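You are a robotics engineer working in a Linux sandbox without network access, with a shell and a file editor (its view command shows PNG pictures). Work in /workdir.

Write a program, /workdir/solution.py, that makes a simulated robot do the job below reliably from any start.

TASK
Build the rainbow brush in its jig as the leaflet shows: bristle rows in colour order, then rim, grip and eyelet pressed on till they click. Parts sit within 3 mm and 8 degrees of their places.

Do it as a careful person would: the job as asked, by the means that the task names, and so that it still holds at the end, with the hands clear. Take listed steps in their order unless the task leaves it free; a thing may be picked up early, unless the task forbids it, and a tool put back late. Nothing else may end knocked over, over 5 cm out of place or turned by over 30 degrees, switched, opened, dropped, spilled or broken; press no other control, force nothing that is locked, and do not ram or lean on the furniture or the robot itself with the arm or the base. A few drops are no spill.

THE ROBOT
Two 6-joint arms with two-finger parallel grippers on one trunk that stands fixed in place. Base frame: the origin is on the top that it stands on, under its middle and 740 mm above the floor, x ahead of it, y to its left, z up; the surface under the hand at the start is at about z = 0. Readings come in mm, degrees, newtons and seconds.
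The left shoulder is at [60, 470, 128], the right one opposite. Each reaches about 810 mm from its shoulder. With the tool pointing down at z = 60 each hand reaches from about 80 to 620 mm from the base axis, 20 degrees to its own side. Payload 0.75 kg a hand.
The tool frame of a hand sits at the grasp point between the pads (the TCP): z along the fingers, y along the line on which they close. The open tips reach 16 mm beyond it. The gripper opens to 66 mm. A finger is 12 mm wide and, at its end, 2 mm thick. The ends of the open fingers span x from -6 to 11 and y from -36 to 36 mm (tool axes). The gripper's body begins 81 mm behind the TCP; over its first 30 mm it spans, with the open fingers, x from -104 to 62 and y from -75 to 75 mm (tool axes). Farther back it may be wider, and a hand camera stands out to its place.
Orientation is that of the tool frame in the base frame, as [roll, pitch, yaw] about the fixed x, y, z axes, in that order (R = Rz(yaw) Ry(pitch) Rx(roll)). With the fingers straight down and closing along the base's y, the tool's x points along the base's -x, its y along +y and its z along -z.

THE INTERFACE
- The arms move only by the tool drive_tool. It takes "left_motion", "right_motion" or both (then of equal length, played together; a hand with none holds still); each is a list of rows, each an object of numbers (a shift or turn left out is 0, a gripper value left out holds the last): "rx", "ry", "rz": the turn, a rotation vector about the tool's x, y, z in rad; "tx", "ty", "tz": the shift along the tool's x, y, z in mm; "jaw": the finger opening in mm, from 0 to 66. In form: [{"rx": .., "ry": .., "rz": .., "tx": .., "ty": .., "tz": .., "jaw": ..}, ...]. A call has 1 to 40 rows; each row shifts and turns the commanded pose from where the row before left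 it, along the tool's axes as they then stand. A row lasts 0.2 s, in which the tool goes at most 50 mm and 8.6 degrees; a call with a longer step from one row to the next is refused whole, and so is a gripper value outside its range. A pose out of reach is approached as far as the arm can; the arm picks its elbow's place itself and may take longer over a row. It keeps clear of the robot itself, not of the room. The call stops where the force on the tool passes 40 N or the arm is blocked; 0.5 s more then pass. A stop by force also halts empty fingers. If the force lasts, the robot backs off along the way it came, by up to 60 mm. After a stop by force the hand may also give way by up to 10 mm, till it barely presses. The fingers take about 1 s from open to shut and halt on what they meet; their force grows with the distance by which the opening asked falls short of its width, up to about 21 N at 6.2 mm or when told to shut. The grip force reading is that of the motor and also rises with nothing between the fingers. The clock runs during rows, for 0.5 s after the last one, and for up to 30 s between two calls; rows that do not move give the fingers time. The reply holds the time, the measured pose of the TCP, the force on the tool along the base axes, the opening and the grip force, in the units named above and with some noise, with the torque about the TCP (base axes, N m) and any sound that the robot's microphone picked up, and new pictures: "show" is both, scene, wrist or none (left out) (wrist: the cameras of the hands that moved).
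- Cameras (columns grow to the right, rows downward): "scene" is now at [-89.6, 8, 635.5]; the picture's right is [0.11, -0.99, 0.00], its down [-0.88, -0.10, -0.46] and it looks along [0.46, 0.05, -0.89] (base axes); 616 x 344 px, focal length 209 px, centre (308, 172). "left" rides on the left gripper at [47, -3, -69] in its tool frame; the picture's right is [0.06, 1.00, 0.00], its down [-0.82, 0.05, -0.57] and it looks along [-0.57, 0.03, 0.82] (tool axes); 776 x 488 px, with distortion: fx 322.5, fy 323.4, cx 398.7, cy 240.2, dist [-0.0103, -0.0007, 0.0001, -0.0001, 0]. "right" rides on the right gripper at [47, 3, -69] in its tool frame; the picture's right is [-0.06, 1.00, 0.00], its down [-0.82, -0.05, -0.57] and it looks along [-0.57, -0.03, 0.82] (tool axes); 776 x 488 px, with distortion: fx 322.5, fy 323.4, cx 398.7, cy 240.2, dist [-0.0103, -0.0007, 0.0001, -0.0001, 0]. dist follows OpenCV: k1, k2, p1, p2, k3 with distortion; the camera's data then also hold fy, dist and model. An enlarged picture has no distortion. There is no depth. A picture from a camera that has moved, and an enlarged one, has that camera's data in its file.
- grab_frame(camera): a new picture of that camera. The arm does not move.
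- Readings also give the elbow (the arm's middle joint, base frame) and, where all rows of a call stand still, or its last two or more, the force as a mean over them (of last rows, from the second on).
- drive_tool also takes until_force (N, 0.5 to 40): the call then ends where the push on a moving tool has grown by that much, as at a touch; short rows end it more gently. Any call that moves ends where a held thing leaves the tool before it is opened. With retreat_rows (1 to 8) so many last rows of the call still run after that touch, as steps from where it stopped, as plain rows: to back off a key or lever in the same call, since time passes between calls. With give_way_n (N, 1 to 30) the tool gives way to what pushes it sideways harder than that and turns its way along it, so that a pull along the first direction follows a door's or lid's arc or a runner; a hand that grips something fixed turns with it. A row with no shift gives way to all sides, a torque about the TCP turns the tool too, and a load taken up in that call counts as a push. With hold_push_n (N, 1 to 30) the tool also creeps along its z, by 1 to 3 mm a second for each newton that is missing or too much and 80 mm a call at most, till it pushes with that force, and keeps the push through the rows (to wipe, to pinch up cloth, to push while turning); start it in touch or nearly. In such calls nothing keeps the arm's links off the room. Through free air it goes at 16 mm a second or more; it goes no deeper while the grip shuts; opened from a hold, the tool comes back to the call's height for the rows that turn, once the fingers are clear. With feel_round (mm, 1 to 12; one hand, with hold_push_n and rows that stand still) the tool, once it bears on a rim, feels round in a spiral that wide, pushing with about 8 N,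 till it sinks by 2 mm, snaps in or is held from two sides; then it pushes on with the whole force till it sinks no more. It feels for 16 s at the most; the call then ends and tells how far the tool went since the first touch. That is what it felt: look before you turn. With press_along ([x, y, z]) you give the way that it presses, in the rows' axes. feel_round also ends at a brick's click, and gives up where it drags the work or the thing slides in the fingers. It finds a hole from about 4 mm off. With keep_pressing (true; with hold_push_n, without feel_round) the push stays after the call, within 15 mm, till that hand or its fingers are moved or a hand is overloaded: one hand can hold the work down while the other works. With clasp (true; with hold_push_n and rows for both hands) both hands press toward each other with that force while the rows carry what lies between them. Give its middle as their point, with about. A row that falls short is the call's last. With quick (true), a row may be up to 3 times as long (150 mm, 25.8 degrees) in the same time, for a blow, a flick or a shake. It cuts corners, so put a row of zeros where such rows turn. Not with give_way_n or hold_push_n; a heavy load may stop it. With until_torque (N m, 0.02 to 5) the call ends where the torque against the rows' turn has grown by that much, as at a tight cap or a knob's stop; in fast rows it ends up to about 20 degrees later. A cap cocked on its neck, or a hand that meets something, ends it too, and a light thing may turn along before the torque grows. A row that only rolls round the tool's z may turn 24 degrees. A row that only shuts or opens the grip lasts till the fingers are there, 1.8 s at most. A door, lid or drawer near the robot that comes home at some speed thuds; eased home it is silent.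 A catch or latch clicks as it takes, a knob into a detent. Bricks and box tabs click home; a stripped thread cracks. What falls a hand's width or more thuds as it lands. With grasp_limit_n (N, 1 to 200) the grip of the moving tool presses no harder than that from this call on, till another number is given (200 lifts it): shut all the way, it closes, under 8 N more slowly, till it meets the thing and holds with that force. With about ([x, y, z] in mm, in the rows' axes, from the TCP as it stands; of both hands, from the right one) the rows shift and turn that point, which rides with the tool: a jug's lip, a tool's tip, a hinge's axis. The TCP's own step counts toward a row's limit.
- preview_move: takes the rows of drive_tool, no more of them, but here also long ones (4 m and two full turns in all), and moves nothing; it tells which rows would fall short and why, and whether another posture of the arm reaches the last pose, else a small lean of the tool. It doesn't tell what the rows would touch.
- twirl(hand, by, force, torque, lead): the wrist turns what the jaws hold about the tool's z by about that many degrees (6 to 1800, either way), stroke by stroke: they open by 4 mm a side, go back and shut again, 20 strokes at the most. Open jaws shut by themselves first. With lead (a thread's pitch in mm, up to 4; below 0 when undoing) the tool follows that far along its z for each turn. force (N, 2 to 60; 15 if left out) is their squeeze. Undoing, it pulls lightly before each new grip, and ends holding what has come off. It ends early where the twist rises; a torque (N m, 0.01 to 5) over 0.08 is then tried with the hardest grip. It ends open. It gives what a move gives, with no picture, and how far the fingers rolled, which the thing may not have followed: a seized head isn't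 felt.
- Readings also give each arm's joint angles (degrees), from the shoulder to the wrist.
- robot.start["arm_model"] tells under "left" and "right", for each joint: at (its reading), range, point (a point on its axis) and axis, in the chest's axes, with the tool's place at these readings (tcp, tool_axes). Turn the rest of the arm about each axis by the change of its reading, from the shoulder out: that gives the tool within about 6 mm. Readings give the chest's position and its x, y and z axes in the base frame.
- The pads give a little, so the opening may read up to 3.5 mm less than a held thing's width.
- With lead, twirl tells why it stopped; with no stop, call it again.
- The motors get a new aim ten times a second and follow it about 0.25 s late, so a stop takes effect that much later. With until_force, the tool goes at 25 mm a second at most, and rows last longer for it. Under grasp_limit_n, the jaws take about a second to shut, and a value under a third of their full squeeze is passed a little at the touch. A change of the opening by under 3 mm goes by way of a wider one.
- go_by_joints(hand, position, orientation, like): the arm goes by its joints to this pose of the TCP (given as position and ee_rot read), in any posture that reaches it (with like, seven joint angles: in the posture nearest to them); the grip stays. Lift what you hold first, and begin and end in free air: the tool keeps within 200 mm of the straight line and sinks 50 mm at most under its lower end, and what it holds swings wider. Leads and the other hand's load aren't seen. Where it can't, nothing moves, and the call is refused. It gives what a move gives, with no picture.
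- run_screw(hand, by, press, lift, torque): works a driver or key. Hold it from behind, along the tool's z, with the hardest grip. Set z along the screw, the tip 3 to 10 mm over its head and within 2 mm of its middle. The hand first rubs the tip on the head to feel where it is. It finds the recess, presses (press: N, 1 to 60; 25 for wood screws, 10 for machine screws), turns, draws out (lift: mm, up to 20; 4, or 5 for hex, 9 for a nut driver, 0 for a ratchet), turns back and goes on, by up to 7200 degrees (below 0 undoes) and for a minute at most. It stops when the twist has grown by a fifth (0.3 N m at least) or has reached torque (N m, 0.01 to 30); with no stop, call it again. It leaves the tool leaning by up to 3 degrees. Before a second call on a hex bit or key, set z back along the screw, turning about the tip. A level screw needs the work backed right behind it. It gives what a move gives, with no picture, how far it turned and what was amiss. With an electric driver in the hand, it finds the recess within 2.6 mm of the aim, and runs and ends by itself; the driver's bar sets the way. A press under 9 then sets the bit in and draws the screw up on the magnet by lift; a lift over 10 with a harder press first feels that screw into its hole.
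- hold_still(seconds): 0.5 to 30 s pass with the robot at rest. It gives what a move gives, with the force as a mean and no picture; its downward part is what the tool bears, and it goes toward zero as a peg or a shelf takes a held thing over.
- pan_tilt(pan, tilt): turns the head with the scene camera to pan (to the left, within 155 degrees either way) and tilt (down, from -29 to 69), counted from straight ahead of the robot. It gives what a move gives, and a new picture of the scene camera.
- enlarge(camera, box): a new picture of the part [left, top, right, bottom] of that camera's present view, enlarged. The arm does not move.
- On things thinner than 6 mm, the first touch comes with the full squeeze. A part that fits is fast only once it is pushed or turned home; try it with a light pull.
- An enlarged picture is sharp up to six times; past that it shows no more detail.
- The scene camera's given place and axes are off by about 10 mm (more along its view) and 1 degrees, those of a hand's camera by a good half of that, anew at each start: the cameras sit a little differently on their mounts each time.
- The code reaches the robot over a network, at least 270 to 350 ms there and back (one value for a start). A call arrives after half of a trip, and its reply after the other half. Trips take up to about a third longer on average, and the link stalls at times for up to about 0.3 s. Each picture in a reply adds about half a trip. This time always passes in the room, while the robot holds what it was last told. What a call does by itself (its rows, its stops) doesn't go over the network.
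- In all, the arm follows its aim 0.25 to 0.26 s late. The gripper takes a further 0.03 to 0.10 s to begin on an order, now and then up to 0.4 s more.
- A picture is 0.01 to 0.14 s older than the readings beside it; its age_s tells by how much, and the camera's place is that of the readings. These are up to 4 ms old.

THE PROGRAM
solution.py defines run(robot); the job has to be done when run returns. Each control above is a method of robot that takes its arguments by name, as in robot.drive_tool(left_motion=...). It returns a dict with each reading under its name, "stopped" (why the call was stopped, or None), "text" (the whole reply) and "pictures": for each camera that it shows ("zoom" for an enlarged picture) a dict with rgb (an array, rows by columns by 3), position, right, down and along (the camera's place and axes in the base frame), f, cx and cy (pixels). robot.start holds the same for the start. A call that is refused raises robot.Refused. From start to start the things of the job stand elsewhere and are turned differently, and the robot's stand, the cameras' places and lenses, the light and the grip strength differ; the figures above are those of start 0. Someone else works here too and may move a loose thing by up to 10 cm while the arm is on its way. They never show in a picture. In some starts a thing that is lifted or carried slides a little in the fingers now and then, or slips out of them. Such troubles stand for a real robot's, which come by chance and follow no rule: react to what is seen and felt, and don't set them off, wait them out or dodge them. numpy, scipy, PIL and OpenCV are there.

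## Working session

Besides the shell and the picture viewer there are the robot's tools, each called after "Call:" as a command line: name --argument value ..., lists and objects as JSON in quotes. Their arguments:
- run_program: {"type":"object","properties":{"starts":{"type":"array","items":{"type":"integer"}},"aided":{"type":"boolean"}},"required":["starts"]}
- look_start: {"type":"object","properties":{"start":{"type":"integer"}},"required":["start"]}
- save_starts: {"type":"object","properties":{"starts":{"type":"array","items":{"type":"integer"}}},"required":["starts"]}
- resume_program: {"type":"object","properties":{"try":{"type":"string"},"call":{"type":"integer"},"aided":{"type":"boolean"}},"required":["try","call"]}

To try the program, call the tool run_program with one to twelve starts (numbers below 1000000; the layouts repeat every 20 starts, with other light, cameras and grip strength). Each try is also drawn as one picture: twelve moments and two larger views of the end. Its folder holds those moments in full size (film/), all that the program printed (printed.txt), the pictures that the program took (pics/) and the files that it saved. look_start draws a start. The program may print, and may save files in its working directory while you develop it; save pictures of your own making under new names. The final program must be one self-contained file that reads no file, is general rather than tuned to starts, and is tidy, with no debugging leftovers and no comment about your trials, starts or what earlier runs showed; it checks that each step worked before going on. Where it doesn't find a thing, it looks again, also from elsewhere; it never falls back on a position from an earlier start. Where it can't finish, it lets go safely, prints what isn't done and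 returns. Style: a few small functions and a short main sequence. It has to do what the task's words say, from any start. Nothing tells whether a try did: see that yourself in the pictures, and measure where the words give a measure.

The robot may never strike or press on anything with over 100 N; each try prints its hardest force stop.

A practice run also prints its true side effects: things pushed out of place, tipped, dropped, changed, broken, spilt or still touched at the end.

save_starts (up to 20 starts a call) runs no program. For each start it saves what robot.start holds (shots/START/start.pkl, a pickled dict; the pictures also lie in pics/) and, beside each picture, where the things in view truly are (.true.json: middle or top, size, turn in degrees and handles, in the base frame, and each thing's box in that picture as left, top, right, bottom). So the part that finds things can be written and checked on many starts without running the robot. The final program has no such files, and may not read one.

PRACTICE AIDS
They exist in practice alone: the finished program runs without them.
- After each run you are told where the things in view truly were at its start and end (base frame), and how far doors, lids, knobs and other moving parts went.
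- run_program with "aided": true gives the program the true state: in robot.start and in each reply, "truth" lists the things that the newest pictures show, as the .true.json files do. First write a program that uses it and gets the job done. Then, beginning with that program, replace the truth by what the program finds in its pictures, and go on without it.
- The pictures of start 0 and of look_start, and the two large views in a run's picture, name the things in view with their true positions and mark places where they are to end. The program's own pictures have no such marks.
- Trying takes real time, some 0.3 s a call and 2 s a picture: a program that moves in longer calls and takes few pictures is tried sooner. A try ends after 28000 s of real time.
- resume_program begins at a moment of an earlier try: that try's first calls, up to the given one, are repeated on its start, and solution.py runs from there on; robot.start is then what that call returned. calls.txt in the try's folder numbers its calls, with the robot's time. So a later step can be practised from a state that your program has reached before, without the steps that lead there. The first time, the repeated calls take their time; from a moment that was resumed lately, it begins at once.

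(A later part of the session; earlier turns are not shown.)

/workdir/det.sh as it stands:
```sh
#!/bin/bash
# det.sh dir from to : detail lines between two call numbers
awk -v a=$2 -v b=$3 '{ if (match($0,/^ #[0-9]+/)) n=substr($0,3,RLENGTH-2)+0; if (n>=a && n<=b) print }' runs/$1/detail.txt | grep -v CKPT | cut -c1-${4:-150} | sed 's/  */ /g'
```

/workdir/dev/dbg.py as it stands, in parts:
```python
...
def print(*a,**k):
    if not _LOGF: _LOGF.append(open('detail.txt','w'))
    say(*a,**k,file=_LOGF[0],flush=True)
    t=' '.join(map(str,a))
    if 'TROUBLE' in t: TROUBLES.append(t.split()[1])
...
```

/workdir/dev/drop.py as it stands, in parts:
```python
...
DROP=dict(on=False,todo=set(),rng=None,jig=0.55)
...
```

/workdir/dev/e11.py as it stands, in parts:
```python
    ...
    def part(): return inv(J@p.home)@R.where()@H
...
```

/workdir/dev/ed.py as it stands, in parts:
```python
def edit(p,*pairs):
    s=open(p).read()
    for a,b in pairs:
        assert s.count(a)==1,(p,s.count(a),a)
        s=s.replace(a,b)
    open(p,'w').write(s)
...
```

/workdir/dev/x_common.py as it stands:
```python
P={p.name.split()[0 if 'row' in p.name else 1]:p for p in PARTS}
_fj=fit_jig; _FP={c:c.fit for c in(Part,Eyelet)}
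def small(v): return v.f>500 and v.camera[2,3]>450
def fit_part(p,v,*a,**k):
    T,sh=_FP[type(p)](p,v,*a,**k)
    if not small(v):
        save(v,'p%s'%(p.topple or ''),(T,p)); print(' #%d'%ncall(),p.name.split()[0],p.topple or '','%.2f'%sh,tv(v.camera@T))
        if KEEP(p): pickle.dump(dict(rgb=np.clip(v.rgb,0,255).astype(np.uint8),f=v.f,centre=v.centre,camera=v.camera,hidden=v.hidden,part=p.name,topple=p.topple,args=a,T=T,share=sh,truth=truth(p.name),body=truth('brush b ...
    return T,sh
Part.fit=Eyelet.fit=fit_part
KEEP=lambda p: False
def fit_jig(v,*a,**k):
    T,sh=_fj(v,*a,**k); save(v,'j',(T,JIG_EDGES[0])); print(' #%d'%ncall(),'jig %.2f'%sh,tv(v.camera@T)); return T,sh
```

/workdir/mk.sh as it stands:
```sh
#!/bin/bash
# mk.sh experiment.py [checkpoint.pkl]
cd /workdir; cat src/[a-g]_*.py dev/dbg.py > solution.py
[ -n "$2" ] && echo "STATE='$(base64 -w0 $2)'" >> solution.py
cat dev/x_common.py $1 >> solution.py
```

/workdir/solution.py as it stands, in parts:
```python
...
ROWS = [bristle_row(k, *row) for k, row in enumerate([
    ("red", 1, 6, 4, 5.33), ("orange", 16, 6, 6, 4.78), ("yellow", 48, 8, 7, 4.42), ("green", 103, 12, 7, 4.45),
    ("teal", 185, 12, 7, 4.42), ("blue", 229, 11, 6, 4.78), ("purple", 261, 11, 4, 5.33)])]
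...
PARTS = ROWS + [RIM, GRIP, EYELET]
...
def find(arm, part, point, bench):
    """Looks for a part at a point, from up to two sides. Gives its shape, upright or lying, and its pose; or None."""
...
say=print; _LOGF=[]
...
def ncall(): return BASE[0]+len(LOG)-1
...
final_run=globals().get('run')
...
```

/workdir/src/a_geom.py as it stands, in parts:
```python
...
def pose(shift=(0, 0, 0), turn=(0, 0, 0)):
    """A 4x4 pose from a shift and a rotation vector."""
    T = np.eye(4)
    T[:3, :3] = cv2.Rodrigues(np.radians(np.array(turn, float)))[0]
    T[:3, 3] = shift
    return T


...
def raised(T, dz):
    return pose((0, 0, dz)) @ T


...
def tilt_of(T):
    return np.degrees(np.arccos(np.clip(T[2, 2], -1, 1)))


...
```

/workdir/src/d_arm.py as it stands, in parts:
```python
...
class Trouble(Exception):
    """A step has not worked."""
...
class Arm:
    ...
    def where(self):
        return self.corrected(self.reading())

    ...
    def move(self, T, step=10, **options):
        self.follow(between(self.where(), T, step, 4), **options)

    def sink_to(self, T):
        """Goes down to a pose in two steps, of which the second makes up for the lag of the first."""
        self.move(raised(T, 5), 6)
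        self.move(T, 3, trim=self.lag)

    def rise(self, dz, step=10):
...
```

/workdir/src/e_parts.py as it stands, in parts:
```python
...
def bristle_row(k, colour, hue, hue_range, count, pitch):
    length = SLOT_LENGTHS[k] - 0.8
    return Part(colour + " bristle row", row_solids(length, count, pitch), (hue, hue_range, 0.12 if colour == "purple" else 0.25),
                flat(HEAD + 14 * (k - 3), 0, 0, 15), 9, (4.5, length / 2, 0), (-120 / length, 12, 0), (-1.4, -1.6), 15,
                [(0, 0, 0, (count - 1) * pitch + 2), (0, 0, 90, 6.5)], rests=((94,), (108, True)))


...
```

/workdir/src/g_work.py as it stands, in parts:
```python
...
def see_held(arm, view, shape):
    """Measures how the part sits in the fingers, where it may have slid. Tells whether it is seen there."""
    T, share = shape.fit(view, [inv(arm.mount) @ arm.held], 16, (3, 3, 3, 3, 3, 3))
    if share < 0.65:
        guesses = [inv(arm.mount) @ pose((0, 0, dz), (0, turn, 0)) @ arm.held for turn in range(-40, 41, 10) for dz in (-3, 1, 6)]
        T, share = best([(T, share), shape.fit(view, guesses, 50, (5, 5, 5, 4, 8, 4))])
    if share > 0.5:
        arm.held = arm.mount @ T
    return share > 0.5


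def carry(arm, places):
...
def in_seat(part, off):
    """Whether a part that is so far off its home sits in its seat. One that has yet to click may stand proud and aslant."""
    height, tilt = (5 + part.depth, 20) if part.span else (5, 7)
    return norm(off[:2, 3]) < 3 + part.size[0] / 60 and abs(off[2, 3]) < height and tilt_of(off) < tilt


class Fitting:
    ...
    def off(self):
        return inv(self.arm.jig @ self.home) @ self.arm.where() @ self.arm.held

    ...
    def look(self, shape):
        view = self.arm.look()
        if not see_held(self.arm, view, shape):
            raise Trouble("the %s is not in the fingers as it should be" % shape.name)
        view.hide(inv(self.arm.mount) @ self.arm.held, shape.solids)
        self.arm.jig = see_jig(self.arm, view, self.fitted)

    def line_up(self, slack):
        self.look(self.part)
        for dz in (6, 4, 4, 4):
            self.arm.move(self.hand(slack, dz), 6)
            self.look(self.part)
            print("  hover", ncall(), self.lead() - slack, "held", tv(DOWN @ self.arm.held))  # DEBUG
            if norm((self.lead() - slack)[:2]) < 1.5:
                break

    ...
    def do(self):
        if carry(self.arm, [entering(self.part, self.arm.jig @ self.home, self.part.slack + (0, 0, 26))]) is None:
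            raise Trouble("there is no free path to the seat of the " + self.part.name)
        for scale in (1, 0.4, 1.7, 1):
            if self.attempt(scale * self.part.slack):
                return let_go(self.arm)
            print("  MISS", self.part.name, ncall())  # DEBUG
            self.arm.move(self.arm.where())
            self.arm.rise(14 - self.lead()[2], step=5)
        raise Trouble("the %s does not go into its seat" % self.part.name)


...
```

View /workdir/v/a.jpg

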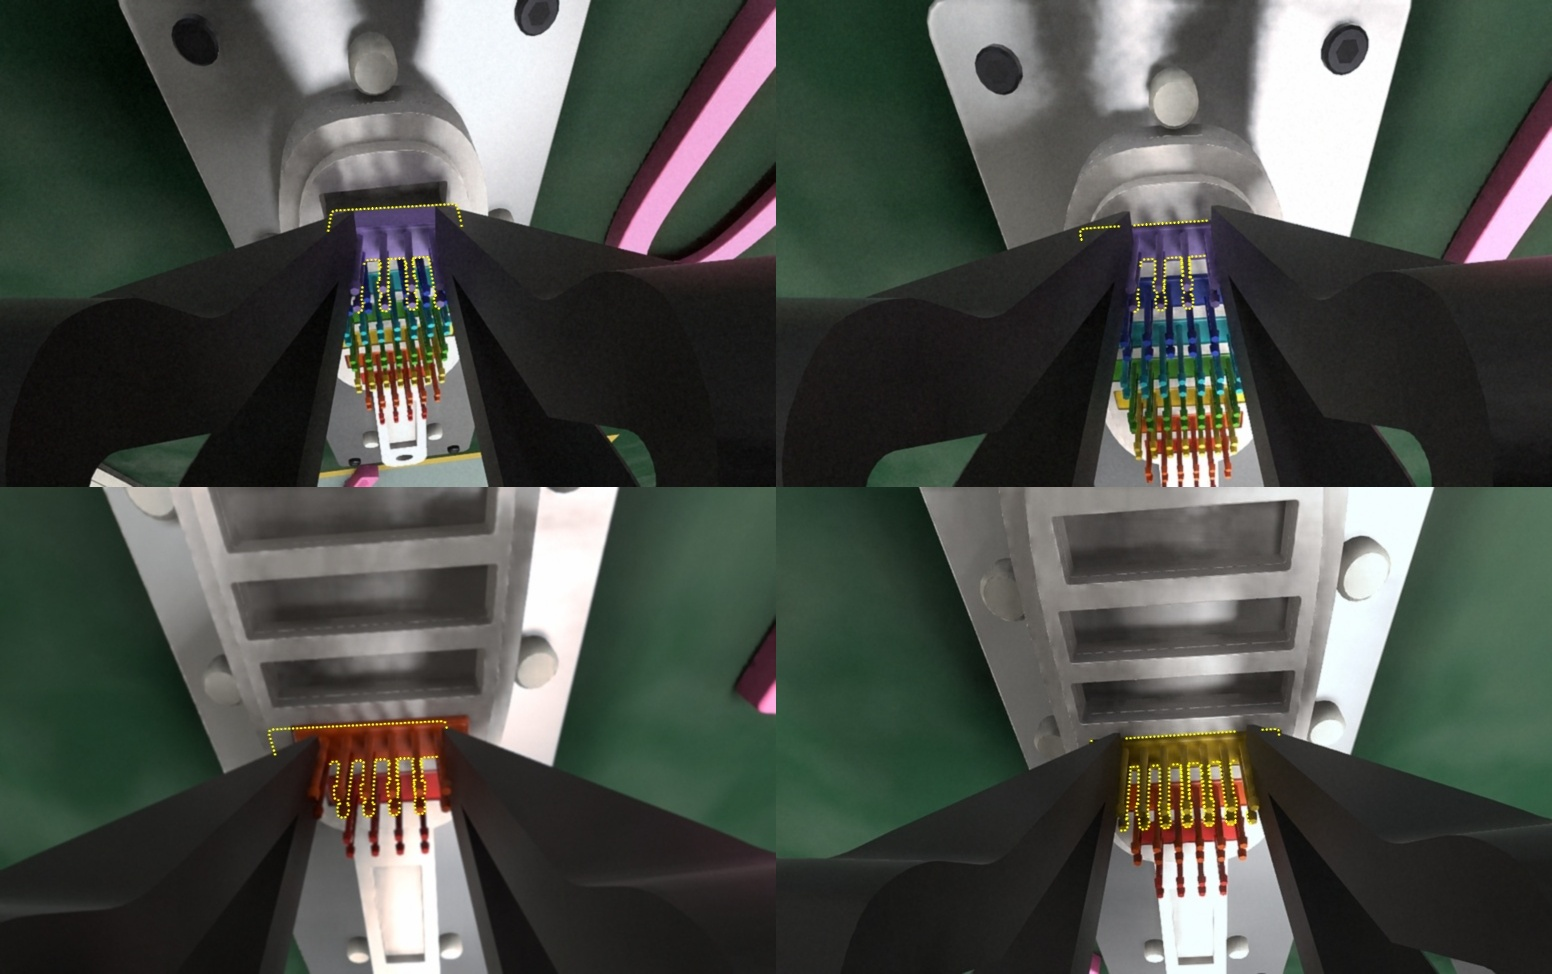

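```bash
cd /workdir && cp -r src old/src_045 && python3 - <<'EOF'
exec(open('dev/ed.py').read())
edit('src/e_parts.py',("(-1.4, -1.6), 15,","(-1.4, -2.3), 15,"))
edit('src/g_work.py',("for scale in (1, 0.4, 1.7, 1):","for scale in (1, 1.6, 0.4, 1):"),
('''    if share > 0.5:
        arm.held = arm.mount @ T
    return share > 0.5
''','''    if share > 0.5:
        sideways = (arm.mount @ T - arm.held)[1, 3]     # the fingers allow little of that: more is a miscounted bristle
        arm.held = pose((0, -sideways * (abs(sideways) > 3), 0)) @ arm.mount @ T
    return share > 0.5
'''),
('''    height, tilt = (5 + part.depth, 20) if part.span else (5, 7)
    return norm(off[:2, 3]) < 3 + part.size[0] / 60 and abs(off[2, 3]) < height and tilt_of(off) < tilt
''','''    aside, height, tilt = (3 + part.size[0] / 60, 5 + part.depth, 20) if part.span else (5, 5, 10)
    return norm(off[:2, 3]) < aside and abs(off[2, 3]) < height and tilt_of(off) < tilt
'''),
('''    def line_up(self, slack):
        self.look(self.part)
''','''    def line_up(self, slack):
        self.look(self.part)
        if inv(self.arm.held)[2, 3] < min(self.part.depth - 2, self.part.height - 3.5):
            raise Trouble("the %s sits too deep in the fingers" % self.part.name)
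'''))
edit('src/d_arm.py',('''        """Goes down to a pose in two steps, of which the second makes up for the lag of the first."""
        self.move(raised(T, 5), 6)
        self.move(T, 3, trim=self.lag)
''','''        """Goes down to a pose in steps, each of which makes up for the lag of the one before."""
        self.move(raised(T, 5), 6)
        self.move(T, 3, trim=self.lag)
        if norm((self.where() - T)[:3, 3]) > 2.5:
            print("  resink", (self.where() - T)[:3, 3])  # DEBUG
            self.move(T, 3, trim=self.lag)
'''))
EOF
cat dev/drop.py dev/m26.py; grep -n "def fit_part" -A3 dev/x_common.py | head -5
```

```text
# drops each chosen part once during a carry
DROP=dict(on=False,todo=set(),rng=None,jig=0.55)
_carry=carry; _follow=Arm.follow
def carry(arm,places):
    DROP['on']=arm.part.name in DROP['todo']
    try: return _carry(arm,places)
    finally: DROP['on']=False
def follow(self,poses,*a_,**o):
    if DROP['on'] and self.part and len(poses)>12:
        rng=DROP['rng']; z=np.array([T[2,3] for T in poses]); top=[k for k in range(2,len(poses)-2) if z[k]>z.max()-8]
        xy=abs(apply(inv(self.jig),[T[:3,3] for T in poses])[:,:2]); over=[k for k in top if xy[k,0]<150 and xy[k,1]<56]
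        if top:
            ks=over if over and rng.random()<DROP['jig'] else top
            k=max(0,int(rng.choice(ks))-2); rows=[]
            a=rng.choice([0,0,28,-28]) if self.part in ROWS+[EYELET] else rng.choice([0,0,8,-8])
            ps=[poses[0]]*(4 if k<4 else 0)+poses[:k+4]; ps=[T@pose(turn=(0,a*np.clip((j-len(ps)+9)/4,0,1),0)) for j,T in enumerate(ps)]
            for aim in self.aims_along(ps):
                for a in between(self.aim,aim,45,8.3):
                    row,self.aim=row_between(self.aim,a); rows.append(row)
            rows[-4]['jaw']=min(66.,self.value('opening')+10)
            if len(rows)>40: self.send(rows[:-20]); rows=rows[-20:]
            self.send(rows); self.grip(0); DROP['todo'].discard(self.part.name); DROP['on']=False
            self.send([{}]*3); t=truth(self.part.name)
            print('  DROPPED',self.part.name,ncall(),'in jig',apply(inv(self.jig),t['centre']).round(),t['tilt'])
            self.reply=dict(self.reply,stopped='dropping'); self.stopped=True
            raise Trouble('dropped')
    return _follow(self,poses,*a_,**o)
Arm.follow=follow
_make_safe=make_safe
def make_safe(b):
    if ncall()>LIMIT: raise KeyboardInterrupt
    return _make_safe(b)
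LIMIT=1300
def main(robot):
    rng=DROP['rng']=np.random.default_rng(int(abs(robot.start['right_position'][0]*1000+robot.start['left_position'][1]*10)))
    b=Bench(robot); b.set_up()
    if rng.random()<0.3:
        b.fitted=list(ROWS); globals()['check_rows']=lambda b: 0; DROP['todo']={p.name for p in PARTS[7:]}; say('no rows')
    else: DROP['todo']={p.name for p in PARTS}
    try: build(b)
    except Trouble as t: say(t)
    except KeyboardInterrupt: say('limit')
    say('fitted',len(b.fitted),'calls',ncall())
4:def fit_part(p,v,*a,**k):
5-    T,sh=_FP[type(p)](p,v,*a,**k)
6-    if not small(v):
7-        save(v,'p%s'%(p.topple or ''),(T,p)); print(' #%d'%ncall(),p.name.split()[0],p.topple or '','%.2f'%sh,tv(v.camera@T))
```

```bash
cd /workdir && cat > dev/m26.py <<'EOF'
_make_safe=make_safe
def make_safe(b):
    if ncall()>LIMIT: raise KeyboardInterrupt
    return _make_safe(b)
LIMIT=1500
def main(robot):
    rng=DROP['rng']=np.random.default_rng(int(abs(robot.start['right_position'][0]*1000+robot.start['left_position'][1]*10)))
    DROP['todo']={p.name for p in PARTS if rng.random()<(0.4 if p in ROWS else 0.8)}; DROP['jig']=0.4
    try: final_run(robot)
    except KeyboardInterrupt: say('limit')
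EOF
python3 - <<'EOF'
s=open('/workdir/dev/drop.py').read(); i=s.find('_make_safe=')
if i>0: open('/workdir/dev/drop.py','w').write(s[:i])
EOF
cat dev/drop.py dev/m26.py > dev/e26.py; ./mk.sh dev/e26.py && python3 -c "exec(open('solution.py').read())"
```

```text
(no output)
```

Call:
run_program --starts '[160,161,162,163,164,167,168,171,172,174]' --aided true

```text
start 160: the program ran to its end; ended at 1375 s after 649 calls; force stops 0; side effects: none; picture: runs/046_start160/film.png
truly, at the start (base frame, mm): red bristle row middle [241.0, 36.0, 14.0], turned 180.0 degrees; orange bristle row middle [238.0, -242.0, 14.0], turned 178.0 degrees; yellow bristle row middle [276.0, 296.0, 14.0], turned 49.0 degrees; green bristle row middle [453.0, -212.0, 14.0], turned -57.0 degrees; teal bristle row middle [271.0, -27.0, 14.0], turned 146.0 degrees; blue bristle row middle [484.0, -405.0, 14.0], turned 165.0 degrees; purple bristle row middle [336.0, 206.0, 14.0], turned -51.0 degrees; brush rim middle [134.0, -335.0, 5.0], turned 134.0 degrees; handle grip middle [493.0, 150.0, 6.0], turned -155.0 degrees; hanging eyelet middle [341.0, -295.0, 7.0], turned 63.0 degrees; brush body middle [370.0, -86.0, 16.0], turned -90.0 degrees; leaflet middle [616.0, -133.0, 133.0], turned -96.0 degrees; eyelet stand middle [335.0, -400.0, 5.0], turned -90.0 degrees
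truly, at the end (base frame, mm): red bristle row middle [371.0, -97.0, 29.0], turned -90.0 degrees; orange bristle row middle [265.0, -136.0, 14.0], turned -92.0 degrees; yellow bristle row middle [276.0, 296.0, 14.0], turned 49.0 degrees; green bristle row middle [453.0, -212.0, 14.0], turned -57.0 degrees; teal bristle row middle [271.0, -27.0, 14.0], turned 146.0 degrees; blue bristle row middle [484.0, -405.0, 14.0], turned 165.0 degrees; purple bristle row middle [336.0, 206.0, 14.0], turned -51.0 degrees; brush rim middle [134.0, -335.0, 5.0], turned 134.0 degrees; handle grip middle [493.0, 150.0, 6.0], turned -155.0 degrees; hanging eyelet middle [341.0, -295.0, 7.0], turned 63.0 degrees; eyelet stand middle [335.0, -400.0, 5.0], turned -90.0 degrees
fitted 1 calls 649
troubles 85 152 201 250 299 348 397 446 495 544 593 642

start 161: the program ran to its end; ended at 2781 s after 1613 calls; force stops 0; side effects: none; picture: runs/046_start161/film.png
truly, at the start (base frame, mm): red bristle row middle [142.0, -16.0, 14.0], turned -159.0 degrees; orange bristle row middle [278.0, -386.0, 14.0], turned 141.0 degrees; yellow bristle row middle [433.0, 186.0, 14.0], turned -65.0 degrees; green bristle row middle [545.0, -475.0, 14.0], turned 103.0 degrees; teal bristle row middle [494.0, 190.0, 14.0], turned 161.0 degrees; blue bristle row middle [418.0, -352.0, 14.0], turned -70.0 degrees; purple bristle row middle [515.0, -24.0, 14.0], turned 62.0 degrees; brush rim middle [224.0, -104.0, 5.0], turned 94.0 degrees; handle grip middle [190.0, 115.0, 6.0], turned -13.0 degrees; hanging eyelet middle [456.0, -161.0, 7.0], turned -96.0 degrees; brush body middle [370.0, -86.0, 16.0], turned -90.0 degrees; leaflet middle [663.0, 29.0, 133.0],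 turned -91.0 degrees; eyelet stand middle [335.0, -400.0, 5.0], turned -90.0 degrees
truly, at the end (base frame, mm): yellow bristle row middle [371.0, -127.0, 29.0], turned 91.0 degrees; green bristle row middle [371.0, -141.0, 29.0], turned -89.0 degrees; teal bristle row middle [371.0, -155.0, 29.0], turned -89.0 degrees; blue bristle row middle [372.0, -168.0, 29.0], turned 91.0 degrees; brush rim middle [224.0, -104.0, 5.0], turned 94.0 degrees; handle grip middle [190.0, 115.0, 6.0], turned -13.0 degrees; hanging eyelet middle [456.0, -161.0, 7.0], turned -96.0 degrees; eyelet stand middle [335.0, -400.0, 5.0], turned -90.0 degrees
limit
troubles 84 235 504 647 785 923 1061 1199 1337 1475 1613

start 162: the program ran to its end; ended at 1518 s after 960 calls; force stops 0; side effects: none; picture: runs/046_start162/film.png
truly, at the start (base frame, mm): red bristle row middle [165.0, 134.0, 14.0], turned 99.0 degrees; orange bristle row middle [516.0, -261.0, 14.0], turned -26.0 degrees; yellow bristle row middle [397.0, 382.0, 14.0], turned 68.0 degrees; green bristle row middle [392.0, -120.0, 14.0], turned 45.0 degrees; teal bristle row middle [103.0, 19.0, 14.0], turned 2.0 degrees; blue bristle row middle [435.0, -31.0, 14.0], turned 75.0 degrees; purple bristle row middle [246.0, 452.0, 14.0], turned 47.0 degrees; brush rim middle [255.0, -153.0, 5.0], turned 174.0 degrees; handle grip middle [374.0, 184.0, 6.0], turned -29.0 degrees; hanging eyelet middle [281.0, -233.0, 7.0], turned -31.0 degrees; eyelet stand middle [285.0, -300.0, 5.0], turned -90.0 degrees
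truly, at the end (base frame, mm): red bristle row middle [320.0, 2.0, 29.0], turned 89.0 degrees; orange bristle row middle [319.0, -12.0, 29.0], turned 89.0 degrees; yellow bristle row middle [319.0, -26.0, 29.0], turned 89.0 degrees; green bristle row middle [319.0, -40.0, 29.0], turned -91.0 degrees; teal bristle row middle [319.0, -54.0, 29.0], turned 89.0 degrees; blue bristle row middle [319.0, -67.0, 29.0], turned -91.0 degrees; brush rim middle [319.0, -40.0, 25.0], turned -90.0 degrees; handle grip middle [320.0, 67.0, 21.0], turned -91.0 degrees; hanging eyelet middle [321.0, 115.0, 20.0], turned 179.0 degrees; eyelet stand middle [285.0, -300.0, 5.0], turned -90.0 degrees
fitted 10 calls 960
troubles 215 344 383 513 645 759 834

start 163: the program ran to its end; ended at 1544 s after 904 calls; force stops 0; side effects: none; picture: runs/046_start163/film.png
truly, at the start (base frame, mm): red bristle row middle [40.0, 189.0, 14.0], turned 69.0 degrees; orange bristle row middle [416.0, -116.0, 14.0], turned 124.0 degrees; yellow bristle row middle [164.0, 29.0, 14.0], turned -40.0 degrees; green bristle row middle [69.0, -103.0, 14.0], turned -125.0 degrees; teal bristle row middle [412.0, -55.0, 14.0], turned -118.0 degrees; blue bristle row middle [203.0, -117.0, 14.0], turned -58.0 degrees; purple bristle row middle [371.0, 165.0, 14.0], turned -154.0 degrees; brush rim middle [218.0, -216.0, 5.0], turned 2.0 degrees; handle grip middle [114.0, 185.0, 6.0], turned -31.0 degrees; hanging eyelet middle [85.0, -57.0, 7.0], turned 177.0 degrees; brush body middle [320.0, -36.0, 16.0], turned -90.0 degrees; leaflet middle [597.0, -47.0, 133.0], turned -93.0 degrees; eyelet stand middle [285.0, -350.0, 5.0], turned -90.0 degrees
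truly, at the end (base frame, mm): orange bristle row middle [319.0, -62.0, 29.0], turned 89.0 degrees; green bristle row middle [319.0, -90.0, 29.0], turned -91.0 degrees; teal bristle row middle [319.0, -104.0, 29.0], turned -90.0 degrees; purple bristle row middle [318.0, -132.0, 29.0], turned 89.0 degrees; brush rim middle [319.0, -90.0, 25.0], turned 90.0 degrees; handle grip middle [320.0, 17.0, 21.0], turned -90.0 degrees; hanging eyelet middle [321.0, 65.0, 20.0], turned 43.0 degrees; eyelet stand middle [285.0, -350.0, 5.0], turned -90.0 degrees
fitted 10 calls 904
troubles 51 107 310 464 644 751 815

start 164: the program ran to its end; ended at 1394 s after 929 calls; force stops 0; side effects: none; picture: runs/046_start164/film.png
truly, at the start (base frame, mm): red bristle row middle [288.0, 299.0, 14.0], turned -21.0 degrees; orange bristle row middle [296.0, -283.0, 14.0], turned 52.0 degrees; yellow bristle row middle [151.0, -57.0, 14.0], turned -23.0 degrees; green bristle row middle [290.0, -62.0, 14.0], turned -123.0 degrees; teal bristle row middle [499.0, 235.0, 14.0], turned 169.0 degrees; blue bristle row middle [204.0, -324.0, 14.0], turned -50.0 degrees; purple bristle row middle [325.0, 239.0, 14.0], turned 114.0 degrees; brush rim middle [172.0, -165.0, 5.0], turned 133.0 degrees; handle grip middle [441.0, 106.0, 6.0], turned -98.0 degrees; hanging eyelet middle [523.0, -80.0, 7.0], turned 100.0 degrees; brush body middle [370.0, -86.0, 16.0], turned -90.0 degrees; leaflet middle [661.0, -33.0, 133.0], turned -89.0 degrees; eyelet stand middle [335.0, -400.0, 5.0], turned -90.0 degrees
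truly, at the end (base frame, mm): red bristle row middle [370.0, -97.0, 29.0], turned -90.0 degrees; orange bristle row middle [370.0, -111.0, 29.0], turned 90.0 degrees; yellow bristle row middle [369.0, -126.0, 29.0], turned -90.0 degrees; green bristle row middle [370.0, -139.0, 29.0], turned -90.0 degrees; teal bristle row middle [370.0, -154.0, 29.0], turned -90.0 degrees; blue bristle row middle [370.0, -168.0, 29.0], turned -90.0 degrees; purple bristle row middle [370.0, -182.0, 29.0], turned 90.0 degrees; brush rim middle [370.0, -140.0, 25.0], turned 90.0 degrees; handle grip middle [439.0, -25.0, 12.0], turned -158.0 degrees; eyelet stand middle [335.0, -400.0, 5.0], turned -90.0 degrees
fitted 8 calls 929
troubles 51 458 535 564 591 628 665 703 740 776 812 848 885 922

start 167: the program ran to its end; ended at 1275 s after 1505 calls; force stops 0; side effects: rb teal is still touched; picture: runs/046_start167/film.png
truly, at the start (base frame, mm): red bristle row middle [292.0, 227.0, 14.0], turned -140.0 degrees; orange bristle row middle [329.0, -255.0, 14.0], turned -107.0 degrees; yellow bristle row middle [52.0, 84.0, 14.0], turned 4.0 degrees; green bristle row middle [137.0, -318.0, 14.0], turned -69.0 degrees; teal bristle row middle [240.0, 135.0, 14.0], turned -167.0 degrees; blue bristle row middle [191.0, -85.0, 14.0], turned 30.0 degrees; purple bristle row middle [96.0, 24.0, 14.0], turned -4.0 degrees; brush rim middle [128.0, -218.0, 5.0], turned 100.0 degrees; handle grip middle [261.0, 27.0, 6.0], turned 92.0 degrees; hanging eyelet middle [133.0, -51.0, 7.0], turned 50.0 degrees; brush body middle [320.0, -36.0, 16.0], turned -90.0 degrees; leaflet middle [551.0, -28.0, 133.0], turned -105.0 degrees; eyelet stand middle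 [285.0, -350.0, 5.0], turned -90.0 degrees
truly, at the end (base frame, mm): red bristle row middle [321.0, -48.0, 29.0], turned -90.0 degrees; orange bristle row middle [321.0, -62.0, 29.0], turned -90.0 degrees; yellow bristle row middle [321.0, -76.0, 29.0], turned -90.0 degrees; green bristle row middle [321.0, -91.0, 29.0], turned 90.0 degrees; teal bristle row middle [69.0, 104.0, 60.0], turned 89.0 degrees; purple bristle row middle [96.0, 24.0, 14.0], turned -4.0 degrees; brush rim middle [128.0, -218.0, 5.0], turned 100.0 degrees; handle grip middle [261.0, 27.0, 6.0], turned 92.0 degrees; hanging eyelet middle [133.0, -51.0, 7.0], turned 50.0 degrees; brush body middle [321.0, -37.0, 16.0], turned -90.0 degrees
limit
troubles 61 191 371 505 901 1203 1505

start 168: the program ran to its end; ended at 968 s after 575 calls; force stops 0; side effects: none; picture: runs/046_start168/film.png
truly, at the start (base frame, mm): red bristle row middle [113.0, 80.0, 14.0], turned -52.0 degrees; orange bristle row middle [350.0, -20.0, 14.0], turned 58.0 degrees; yellow bristle row middle [498.0, 291.0, 14.0], turned 71.0 degrees; green bristle row middle [138.0, -140.0, 14.0], turned -106.0 degrees; teal bristle row middle [600.0, 223.0, 14.0], turned -172.0 degrees; blue bristle row middle [495.0, -17.0, 14.0], turned 169.0 degrees; purple bristle row middle [424.0, 117.0, 14.0], turned -97.0 degrees; brush rim middle [532.0, -462.0, 5.0], turned -153.0 degrees; handle grip middle [250.0, -88.0, 6.0], turned 54.0 degrees; brush body middle [420.0, -36.0, 16.0], turned -90.0 degrees; eyelet stand middle [385.0, -350.0, 5.0], turned -90.0 degrees; leaflet middle [685.0, -40.0, 133.0], turned -95.0 degrees
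truly, at the end (base frame, mm): orange bristle row middle [420.0, -61.0, 29.0], turned 90.0 degrees; yellow bristle row middle [421.0, -75.0, 29.0], turned 90.0 degrees; green bristle row middle [421.0, -89.0, 29.0], turned -90.0 degrees; teal bristle row middle [421.0, -103.0, 29.0], turned -90.0 degrees; blue bristle row middle [332.0, -77.0, 14.0], turned 136.0 degrees; purple bristle row middle [424.0, 117.0, 14.0], turned -97.0 degrees; brush rim middle [532.0, -462.0, 5.0], turned -153.0 degrees; handle grip middle [250.0, -88.0, 6.0], turned 54.0 degrees; hanging eyelet middle [242.0, -171.0, 7.0], turned 170.0 degrees; eyelet stand middle [385.0, -350.0, 5.0], turned -90.0 degrees
fitted 5 calls 575
troubles 175 344 378 407 436 468 496 525 556 559 562 565 568

start 171: the program ran to its end; ended at 1774 s after 1108 calls; force stops 0; side effects: none; picture: runs/046_start171/film.png
truly, at the start (base frame, mm): red bristle row middle [228.0, -142.0, 14.0], turned -4.0 degrees; orange bristle row middle [26.0, -150.0, 14.0], turned 44.0 degrees; yellow bristle row middle [247.0, 122.0, 14.0], turned 76.0 degrees; green bristle row middle [25.0, -261.0, 14.0], turned -97.0 degrees; teal bristle row middle [131.0, 218.0, 14.0], turned 160.0 degrees; blue bristle row middle [298.0, -328.0, 14.0], turned -109.0 degrees; purple bristle row middle [185.0, 85.0, 14.0], turned 143.0 degrees; brush rim middle [-60.0, -361.0, 5.0], turned 106.0 degrees; handle grip middle [249.0, 34.0, 6.0], turned -153.0 degrees; hanging eyelet middle [112.0, -322.0, 7.0], turned -100.0 degrees; leaflet middle [450.0, -129.0, 133.0], turned -89.0 degrees; brush body middle [170.0, -86.0, 16.0], turned -90.0 degrees; eyelet stand middle [135.0, -400.0, 5.0],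 turned -90.0 degrees
truly, at the end (base frame, mm): red bristle row middle [169.0, -98.0, 29.0], turned -90.0 degrees; orange bristle row middle [169.0, -113.0, 29.0], turned 90.0 degrees; yellow bristle row middle [169.0, -127.0, 29.0], turned 90.0 degrees; green bristle row middle [169.0, -141.0, 29.0], turned -90.0 degrees; teal bristle row middle [169.0, -155.0, 29.0], turned 90.0 degrees; blue bristle row middle [169.0, -169.0, 29.0], turned -90.0 degrees; purple bristle row middle [169.0, -183.0, 29.0], turned 90.0 degrees; brush rim middle [169.0, -141.0, 25.0], turned -90.0 degrees; handle grip middle [169.0, -34.0, 21.0], turned -90.0 degrees; hanging eyelet middle [170.0, 14.0, 20.0], turned -73.0 degrees; eyelet stand middle [135.0, -400.0, 5.0], turned -90.0 degrees
fitted 10 calls 1108
troubles 52 177 215 474 515 768 994

start 172: the program ran to its end; ended at 3180 s after 1570 calls; force stops 0; side effects: none; picture: runs/046_start172/film.png
truly, at the start (base frame, mm): red bristle row middle [249.0, 169.0, 14.0], turned -22.0 degrees; orange bristle row middle [50.0, -90.0, 14.0], turned -137.0 degrees; yellow bristle row middle [261.0, 96.0, 14.0], turned -55.0 degrees; green bristle row middle [142.0, -116.0, 14.0], turned 85.0 degrees; teal bristle row middle [142.0, 293.0, 14.0], turned 108.0 degrees; blue bristle row middle [168.0, -258.0, 14.0], turned 22.0 degrees; purple bristle row middle [284.0, -96.0, 14.0], turned 116.0 degrees; brush rim middle [-16.0, -276.0, 5.0], turned 135.0 degrees; handle grip middle [131.0, 213.0, 6.0], turned 0.0 degrees; hanging eyelet middle [134.0, -12.0, 7.0], turned -43.0 degrees; leaflet middle [453.0, 67.0, 133.0], turned -93.0 degrees; brush body middle [220.0, -86.0, 16.0],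 turned -90.0 degrees
truly, at the end (base frame, mm): red bristle row middle [221.0, -97.0, 29.0], turned 90.0 degrees; orange bristle row middle [221.0, -111.0, 29.0], turned -90.0 degrees; yellow bristle row middle [219.0, 117.0, 14.0], turned 22.0 degrees; green bristle row middle [142.0, -116.0, 14.0], turned 85.0 degrees; teal bristle row middle [142.0, 293.0, 14.0], turned 108.0 degrees; blue bristle row middle [168.0, -258.0, 14.0], turned 22.0 degrees; purple bristle row middle [284.0, -96.0, 14.0], turned 116.0 degrees; brush rim middle [-16.0, -276.0, 5.0], turned 135.0 degrees; handle grip middle [131.0, 213.0, 6.0], turned 0.0 degrees; eyelet stand middle [185.0, -400.0, 5.0], turned -90.0 degrees; brush body middle [221.0, -86.0, 16.0], turned -90.0 degrees
limit
troubles 52 268 312 386 590 629 714 802 995 1184 1382 1570

start 174: the program ran to its end; ended at 4584 s after 1568 calls; force stops 4, the hardest at 55 N; side effects: none; picture: runs/046_start174/film.png
truly, at the start (base frame, mm): red bristle row middle [314.0, 170.0, 14.0], turned 73.0 degrees; orange bristle row middle [215.0, 78.0, 14.0], turned 170.0 degrees; yellow bristle row middle [271.0, 412.0, 14.0], turned -136.0 degrees; green bristle row middle [183.0, -368.0, 14.0], turned 85.0 degrees; teal bristle row middle [113.0, 269.0, 14.0], turned -41.0 degrees; blue bristle row middle [408.0, -126.0, 14.0], turned 92.0 degrees; purple bristle row middle [273.0, 284.0, 14.0], turned 54.0 degrees; brush rim middle [122.0, -198.0, 5.0], turned -99.0 degrees; handle grip middle [218.0, -34.0, 6.0], turned -96.0 degrees; eyelet stand middle [285.0, -300.0, 5.0], turned -90.0 degrees; leaflet middle [569.0, 118.0, 133.0], turned -88.0 degrees
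truly, at the end (base frame, mm): red bristle row middle [320.0, 2.0, 29.0], turned 90.0 degrees; orange bristle row middle [319.0, -12.0, 29.0], turned -90.0 degrees; yellow bristle row middle [320.0, -26.0, 29.0], turned -90.0 degrees; green bristle row middle [319.0, -40.0, 29.0], turned -90.0 degrees; teal bristle row middle [319.0, -54.0, 29.0], turned 89.0 degrees; blue bristle row middle [319.0, -68.0, 29.0], turned 89.0 degrees; purple bristle row middle [319.0, -82.0, 29.0], turned -90.0 degrees; brush rim middle [319.0, -41.0, 25.0], turned -90.0 degrees; handle grip middle [320.0, 66.0, 21.0], turned -90.0 degrees; brush body middle [320.0, 13.0, 16.0], turned -90.0 degrees
limit
troubles 235 496 532 605 652 698 845 1164 1204 1568
```

```bash
cd /workdir; for s in 160 161 164 167 168 172 174; do echo "--- $s"; grep -E "^Trying|DROPPED|^Stopped|rows out" runs/046_start$s/detail.txt | cut -c1-170 | sed 's/Trying the //' | uniq -c | head -16; done
```

```text
--- 160
      1   DROPPED orange bristle row 85 in jig [  48. -112.   13.] 180
      1 orange bristle row again: dropped
     11 orange bristle row again: the orange bristle row is not where it was
      1 Stopped: the orange bristle row could not be fitted
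--- 161
      1   DROPPED orange bristle row 84 in jig [174. -49.   2.] 94
      1 orange bristle row again: dropped
      1   DROPPED yellow bristle row 235 in jig [-275.   68.    4.] 94
      1 yellow bristle row again: dropped
      1   DROPPED purple bristle row 504 in jig [-87.  42.  10.] 60
      1 purple bristle row again: dropped
      8 purple bristle row again: the purple bristle row is not found where an arm can take it
--- 164
      1   DROPPED red bristle row 51 in jig [-225.  -43.    4.] 94
      1 red bristle row again: dropped
      1   DROPPED brush rim 458 in jig [  76. -177.    1.] 0
      1 brush rim again: dropped
      1   DROPPED handle grip 535 in jig [-67.  77.  12.] 93
      1 handle grip again: dropped
     11 handle grip again: the handle grip is not where it was
      1 Stopped: the handle grip could not be fitted
--- 167
      1 red bristle row again: the left camera does not find the jig
      1   DROPPED orange bristle row 191 in jig [229.  -2.   4.] 94
      1 orange bristle row again: dropped
      1   DROPPED green bristle row 371 in jig [ 264. -197.    2.] 94
      1 green bristle row again: dropped
      1   DROPPED teal bristle row 505 in jig [-143. -107.    3.] 94
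      1 teal bristle row again: dropped
      3 teal bristle row again: there is no place to put the teal bristle row down
--- 168
      1 yellow bristle row again: the right arm does not get where it is sent
      1   DROPPED blue bristle row 344 in jig [ 49. -76.  15.] 180
      1 blue bristle row again: dropped
      6 blue bristle row again: the blue bristle row is not where it was
      5 blue bristle row again: the right arm was out of reach
      1 Stopped: the blue bristle row could not be fitted
      1 Stopped: the right arm was out of reach
--- 172
      1   DROPPED red bristle row 52 in jig [-252.  -22.    4.] 94
      1 red bristle row again: dropped
      1   DROPPED yellow bristle row 268 in jig [-197.   -4.   15.] 180
      1 yellow bristle row again: dropped
      2 yellow bristle row again: the yellow bristle row is not where it was
      1 yellow bristle row again: the yellow bristle row is not found where an arm can take it
      3 yellow bristle row again: the yellow bristle row is not where it was
      4 yellow bristle row again: the yellow bristle row is not found where an arm can take it
--- 174
      1   DROPPED green bristle row 235 in jig [290. -93.  14.] 0
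      1 green bristle row again: dropped
      1 handle grip again: the fingers have missed the handle grip
      1   DROPPED handle grip 532 in jig [ -12. -115.    8.] 0
      1 handle grip again: dropped
      1   DROPPED hanging eyelet 605 in jig [ 83. 112.   5.] 58
      1 hanging eyelet again: dropped
      1 hanging eyelet again: the left arm was stopped in row 6 (left hand): the force on the tool passed its limit at 46 N (the readings are from after the stop) (han
      1 hanging eyelet again: the left arm was stopped in row 6 (left hand): the force on the tool passed its limit at 47 N (the readings are from after the stop) (han
      1 hanging eyelet again: the hanging eyelet is not where it was
      1 hanging eyelet again: the left arm was stopped in row 9 (left hand): the force on the tool passed its limit at 55 N (the readings are from after the stop) (han
      1 hanging eyelet again: the left arm was stopped in row 6 (left hand): the force on the tool passed its limit at 46 N (the readings are from after the stop) (han
      1 hanging eyelet again: the hanging eyelet is not found where an arm can take it
```

```bash
cd /workdir && echo 167; ./det.sh 046_start167 14 95 | cut -c1-150 | head -40; echo; ./det.sh 046_start167 505 905 | cut -c1-170 | grep -v "home?" | tail -12; cat dev/calls.py
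```

```text
167
 #17 jig 0.56 [326.1 -11.8 -6.7 3.3 2.5 -91.8]
 #21 jig 0.38 [306. 4.4 -9.3 -2.1 2.8 -95. ]
 #25 jig 0.23 [298.8 -11.1 0.6 0.9 1.3 -95.5]
 #29 jig 0.32 [322.7 -26.9 -0.8 -0.8 -1.6 -87.4]
 #33 jig 0.40 [329.6 -33. -8.9 3.7 -3.1 -86.9]
 #37 jig 0.26 [320.6 -14.1 -12.2 2.5 -1.6 -91.6]
 #41 jig 0.63 [325.9 -6.1 -4.5 4.1 2.7 -91. ]
 #45 jig 0.53 [320.7 -20.5 -5.9 -0.7 0.9 -93.1]
 #49 jig 0.61 [321. -6.3 -12.7 3.7 3.3 -91.9]
 #53 jig 0.89 [328.6 -24.6 -5.3 2.7 1.3 -91.6]
 #57 jig 0.87 [324.8 -35.7 2.8 0.4 0.7 -89.6]
 #61 jig 0.90 [320.6 -38.3 -0.9 0.3 0.6 -90.4]
Trying the red bristle row again: the left camera does not find the jig
 TROUBLE 61 [([292.0, 227.0, 14.0], -140.0, 0)]
survey 73 {'red b': ([274.0, 256.0], 1), 'orang': ([316.0, -226.0], 1), 'yello': ([37.0, 111.0], 4), 'green': ([125.0, -291.0], 4), 'teal ': ([223.0, 
 #78 jig 0.90 [322.5 -40. -0. -0.1 -0.1 -90.7]
 #82 jig 0.91 [322.5 -41. -2.5 1.4 0.2 -91.3]
 #86 jig 0.83 [323.5 -42.9 -0.1 -0.1 -0.3 -90.2]
 #90 jig 0.89 [322.3 -41.8 0.5 -0.4 0. -90.3]
 #94 jig 0.93 [321.8 -41.1 -0. -0. 0. -90.5]
cal left 5 res 5.0 [-0.01 -0.11 0.12 -2.25 -2.88 -0.08]

 #591 teal 0.53 [ 86.9 95. 2.4 -0.2 -0.1 149.1]
 #591 teal 94 0.97 [ 86.7 94.7 2.9 0. -0.2 149.1]
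 find 591 ['0 0.53', '94 0.97'] [ 86.7 94.7 2.9 0. 0. 149.1] tilt 0 [([70.0, 98.0, 4.0], -30.0, 94)]
 #595 teal 94 0.93 [ 84.7 94.6 3.4 -1.6 0.3 149.2]
 #597 teal 94 0.95 [ 84.4 94.7 3.4 -1.5 0.3 149.2]
 shut 601 width 42.0 40.8 [ 0.1 0.1 1. -0.3 0. -0. ]
Trying the teal bristle row again: there is no place to put the teal bristle row down
 TROUBLE 901 [([70.0, 99.0, 5.0], -78.0, 90)]
Trying the teal bristle row again: there is no place to put the teal bristle row down
 TROUBLE 1203 [([70.0, 103.0, 33.0], 87.0, 90)]
Trying the teal bristle row again: there is no place to put the teal bristle row down
 TROUBLE 1505 [([69.0, 104.0, 60.0], 89.0, 89)]
import pickle,numpy as np,sys
L=pickle.load(open(sys.argv[1]+'/log.pkl','rb')); base=int(sys.argv[4]) if len(sys.argv)>4 else 0
for k in range(int(sys.argv[2]),min(int(sys.argv[3])+1,len(L)+base)):
    n,a,r=L[k-base]
    side='right' if 'right_motion' in a or a.get('hand')=='right' else 'left'
    rows=a.get(side+'_motion') or []
    t=[l for l in r['text'].split('\n') if not l.startswith(('left_','right_','time_s','chest','head','right joints','left joints'))]
    if n=='enlarge': print(k,n); continue
    print(k,n,side,len(rows),{x:y for x,y in a.items() if 'motion' not in x and x not in('like','hand')}, np.round([sum(q.get(c,0) for q in rows) for c in('tx','ty','tz')],1),[q['jaw'] for q in rows if 'jaw' in q], *( [r[side+'_position'],r[side+'_joint angles'],r[side+'_force']] if side+'_position' in r else []),' | '.join(t)[:400])
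```

```bash
cd /workdir && echo 168; ./det.sh 046_start168 160 176 | cut -c1-200; ./det.sh 046_start168 520 575 | cut -c1-330 | grep -v "home?" | tail -22; echo 174;  ./det.sh 046_start174 605 700 | cut -c1-360 | grep -v "home?" | head -30
```

```text
168
 #167 yellow 0.94 [405.6 -68.4 51.1 6.9 11.3 -89. ]
 #167 jig 0.82 [408.5 -28.8 0.4 -0.4 -0.5 -89.6]
 #169 yellow 0.87 [407.1 -68.2 33.7 6.5 10.5 -89.1]
 #169 jig 0.76 [408.6 -28.8 0.3 -0.4 -0.6 -89.6]
 hover 169 [0.87 1.23 7.14] held [ 1.8 -0.3 -14.1 -0.2 -8. -0.1]
 #171 yellow 0.86 [407.7 -68.1 30.3 6.5 10.5 -89.3]
 #171 jig 0.81 [408.6 -28.8 0.4 -0.4 -0.6 -89.6]
 hover 171 [1.1 1.42 3.6 ] held [ 1.8 -0.2 -14.3 -0. -8.3 -0.4]
 #173 yellow 0.87 [407.2 -68.3 31.2 6.6 11.5 -88.7]
 #173 jig 0.82 [408.9 -28.7 0.6 -0.3 -0.6 -89.6]
 hover 173 [1.37 0.36 3.62] held [ 1.9 -0.3 -14. -0.3 -8.1 0.1]
 dip [ 0.17 -2.21 -1.19] [1.2, -0.7, 1.3] [([419.0, -79.0, 38.0], -90.0, 12)]
Trying the yellow bristle row again: the right arm does not get where it is sent
 TROUBLE 175 [([437.0, -92.0, 38.0], -90.0, 11)]
 #549 blue 0.37 [328.5 -60.7 0.5 -0.2 0. 133.9]
 #549 blue 94 0.37 [328.4 -61.5 2. 0.3 -0.2 136.5]
 #549 blue 108 0.33 [319.3 -72. -1.4 -0.2 1.4 29.2]
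 #549 blue 0.77 [321.3 -70.4 19.4 -10. -28. 133.1]
 #549 blue 94 0.18 [321.2 -70.1 18.8 -6.3 -28. 133.9]
 #549 blue 108 0.60 [313.4 -77.6 10. -3.6 17.9 48.4]
 find 549 ['0 0.37', '94 0.37', '108 0.33', '0 0.65', '94 0.06', '108 0.48'] [321.3 -70.4 19.4 -10. -28. 133.1] tilt 23 [([332.0, -77.0, 14.0], 13
 #553 blue 1.00 [317.7 -74.5 17.5 -2. 3.2 -43.9]
 #555 blue 0.73 [317.3 -74.6 17.6 -26.2 13.5 -44. ]
Trying the blue bristle row again: the right arm was out of reach
 TROUBLE 556 [([332.0, -77.0, 14.0], 136.0, 180)]
Trying the blue bristle row again: the right arm was out of reach
 TROUBLE 559 [([332.0, -77.0, 14.0], 136.0, 180)]
Trying the blue bristle row again: the right arm was out of reach
 TROUBLE 562 [([332.0, -77.0, 14.0], 136.0, 180)]
Trying the blue bristle row again: the right arm was out of reach
 TROUBLE 565 [([332.0, -77.0, 14.0], 136.0, 180)]
Trying the blue bristle row again: the right arm was out of reach
 TROUBLE 568 [([332.0, -77.0, 14.0], 136.0, 180)]
Stopped: the blue bristle row could not be fitted
Stopped: the right arm was out of reach
Not fitted: blue bristle row, purple bristle row, brush rim, handle grip, hanging eyelet
174
 #628 hanging 0.42 [433.8 -75.2 -0.8 0. -0. 0. ]
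 #628 hanging 32 0.52 [433.6 -74.2 -1.9 -0.7 0.6 101.2]
 #628 hanging 57 0.84 [ 434. -76. -3. -0.1 -0. -112.5]
 #628 hanging 90 0.45 [ 432.2 -78.1 -0.7 -0.8 -0.5 -122.3]
 #628 hanging 180 0.41 [435.5 -73.4 -0.5 -0. 0.1 0. ]
 #628 hanging 0.54 [433. -78.9 10.8 8. -23.8 0. ]
 #628 hanging 32 0.85 [ 435.5 -71. -3.9 22.2 19.9 -113.9]
 #628 hanging 57 0.86 [ 431.7 -75.1 -2.2 -9. 13.3 -120.2]
 #628 hanging 90 0.85 [ 431.5 -80.1 -0.6 -35.8 -16.9 -110.1]
 #628 hanging 180 0.51 [437.5 -72.7 -0.7 12. -23.9 0. ]
 find 628 ['0 0.42', '32 0.40', '57 0.72', '90 0.33', '180 0.29', '0 0.42', '32 0.61', '57 0.62', '90 0.61', '180 0.27'] [ 434. -76. -3. -0. 
 #638 hanging 0.36 [447.5 -70.3 0.3 0. -0. 0. ]
 #638 hanging 32 0.44 [447.9 -68.4 -0.8 -0.1 0.2 57.3]
 #638 hanging 57 0.81 [ 445.6 -70.2 1.2 0.7 0.5 -110. ]
 #638 hanging 90 0.49 [ 444.2 -68.4 -1.8 0.1 0.1 -100.1]
 #638 hanging 180 0.44 [449.3 -68.4 0.4 0. -0. 0. ]
 #638 hanging 0.43 [443.9 -58.9 7.3 3.5 -14.4 0. ]
 #638 hanging 32 0.68 [ 442.6 -59.9 6.5 25.2 17.6 -107.2]
 #638 hanging 57 0.82 [ 445. -69.4 2. 1.1 0.6 -109.8]
 #638 hanging 90 0.82 [ 443.4 -74.1 4.5 -30.3 -21.5 -106.6]
 #638 hanging 180 0.41 [446.1 -70.7 6.4 -29.3 2.8 -0. ]
 find 638 ['0 0.36', '32 0.32', '57 0.69', '90 0.37', '180 0.32', '0 0.31', '32 0.44', '57 0.58', '90 0.58', '180 0.17'] [ 445.6 -70.2 1.2 -0. 
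 #644 hanging 0.37 [ 52.7 -14.7 1.3 -0. -0. -0. ]
 #644 hanging 32 0.38 [ 54.7 -25.1 -0.6 -0. 0.1 49.7]
 #644 hanging 57 0.42 [ 49.3 -19.1 -0.5 -0.2 0.1 140.8]
 #644 hanging 90 0.43 [ 47.3 -19.3 -0.5 -0.7 -0. -176.4]
 #644 hanging 180 0.36 [ 51. -26.6 0.8 -0. -0.3 0. ]
 #644 hanging 0.41 [55.7 -5.2 19.9 -0.7 -9.2 0. ]
 #644 hanging 32 0.44 [ 55.5 -23.2 16.9 17.6 -35.6 -141.2]
 #644 hanging 57 0.56 [ 53.5 -13.5 19.2 38.4 0.6 -175.1]
```

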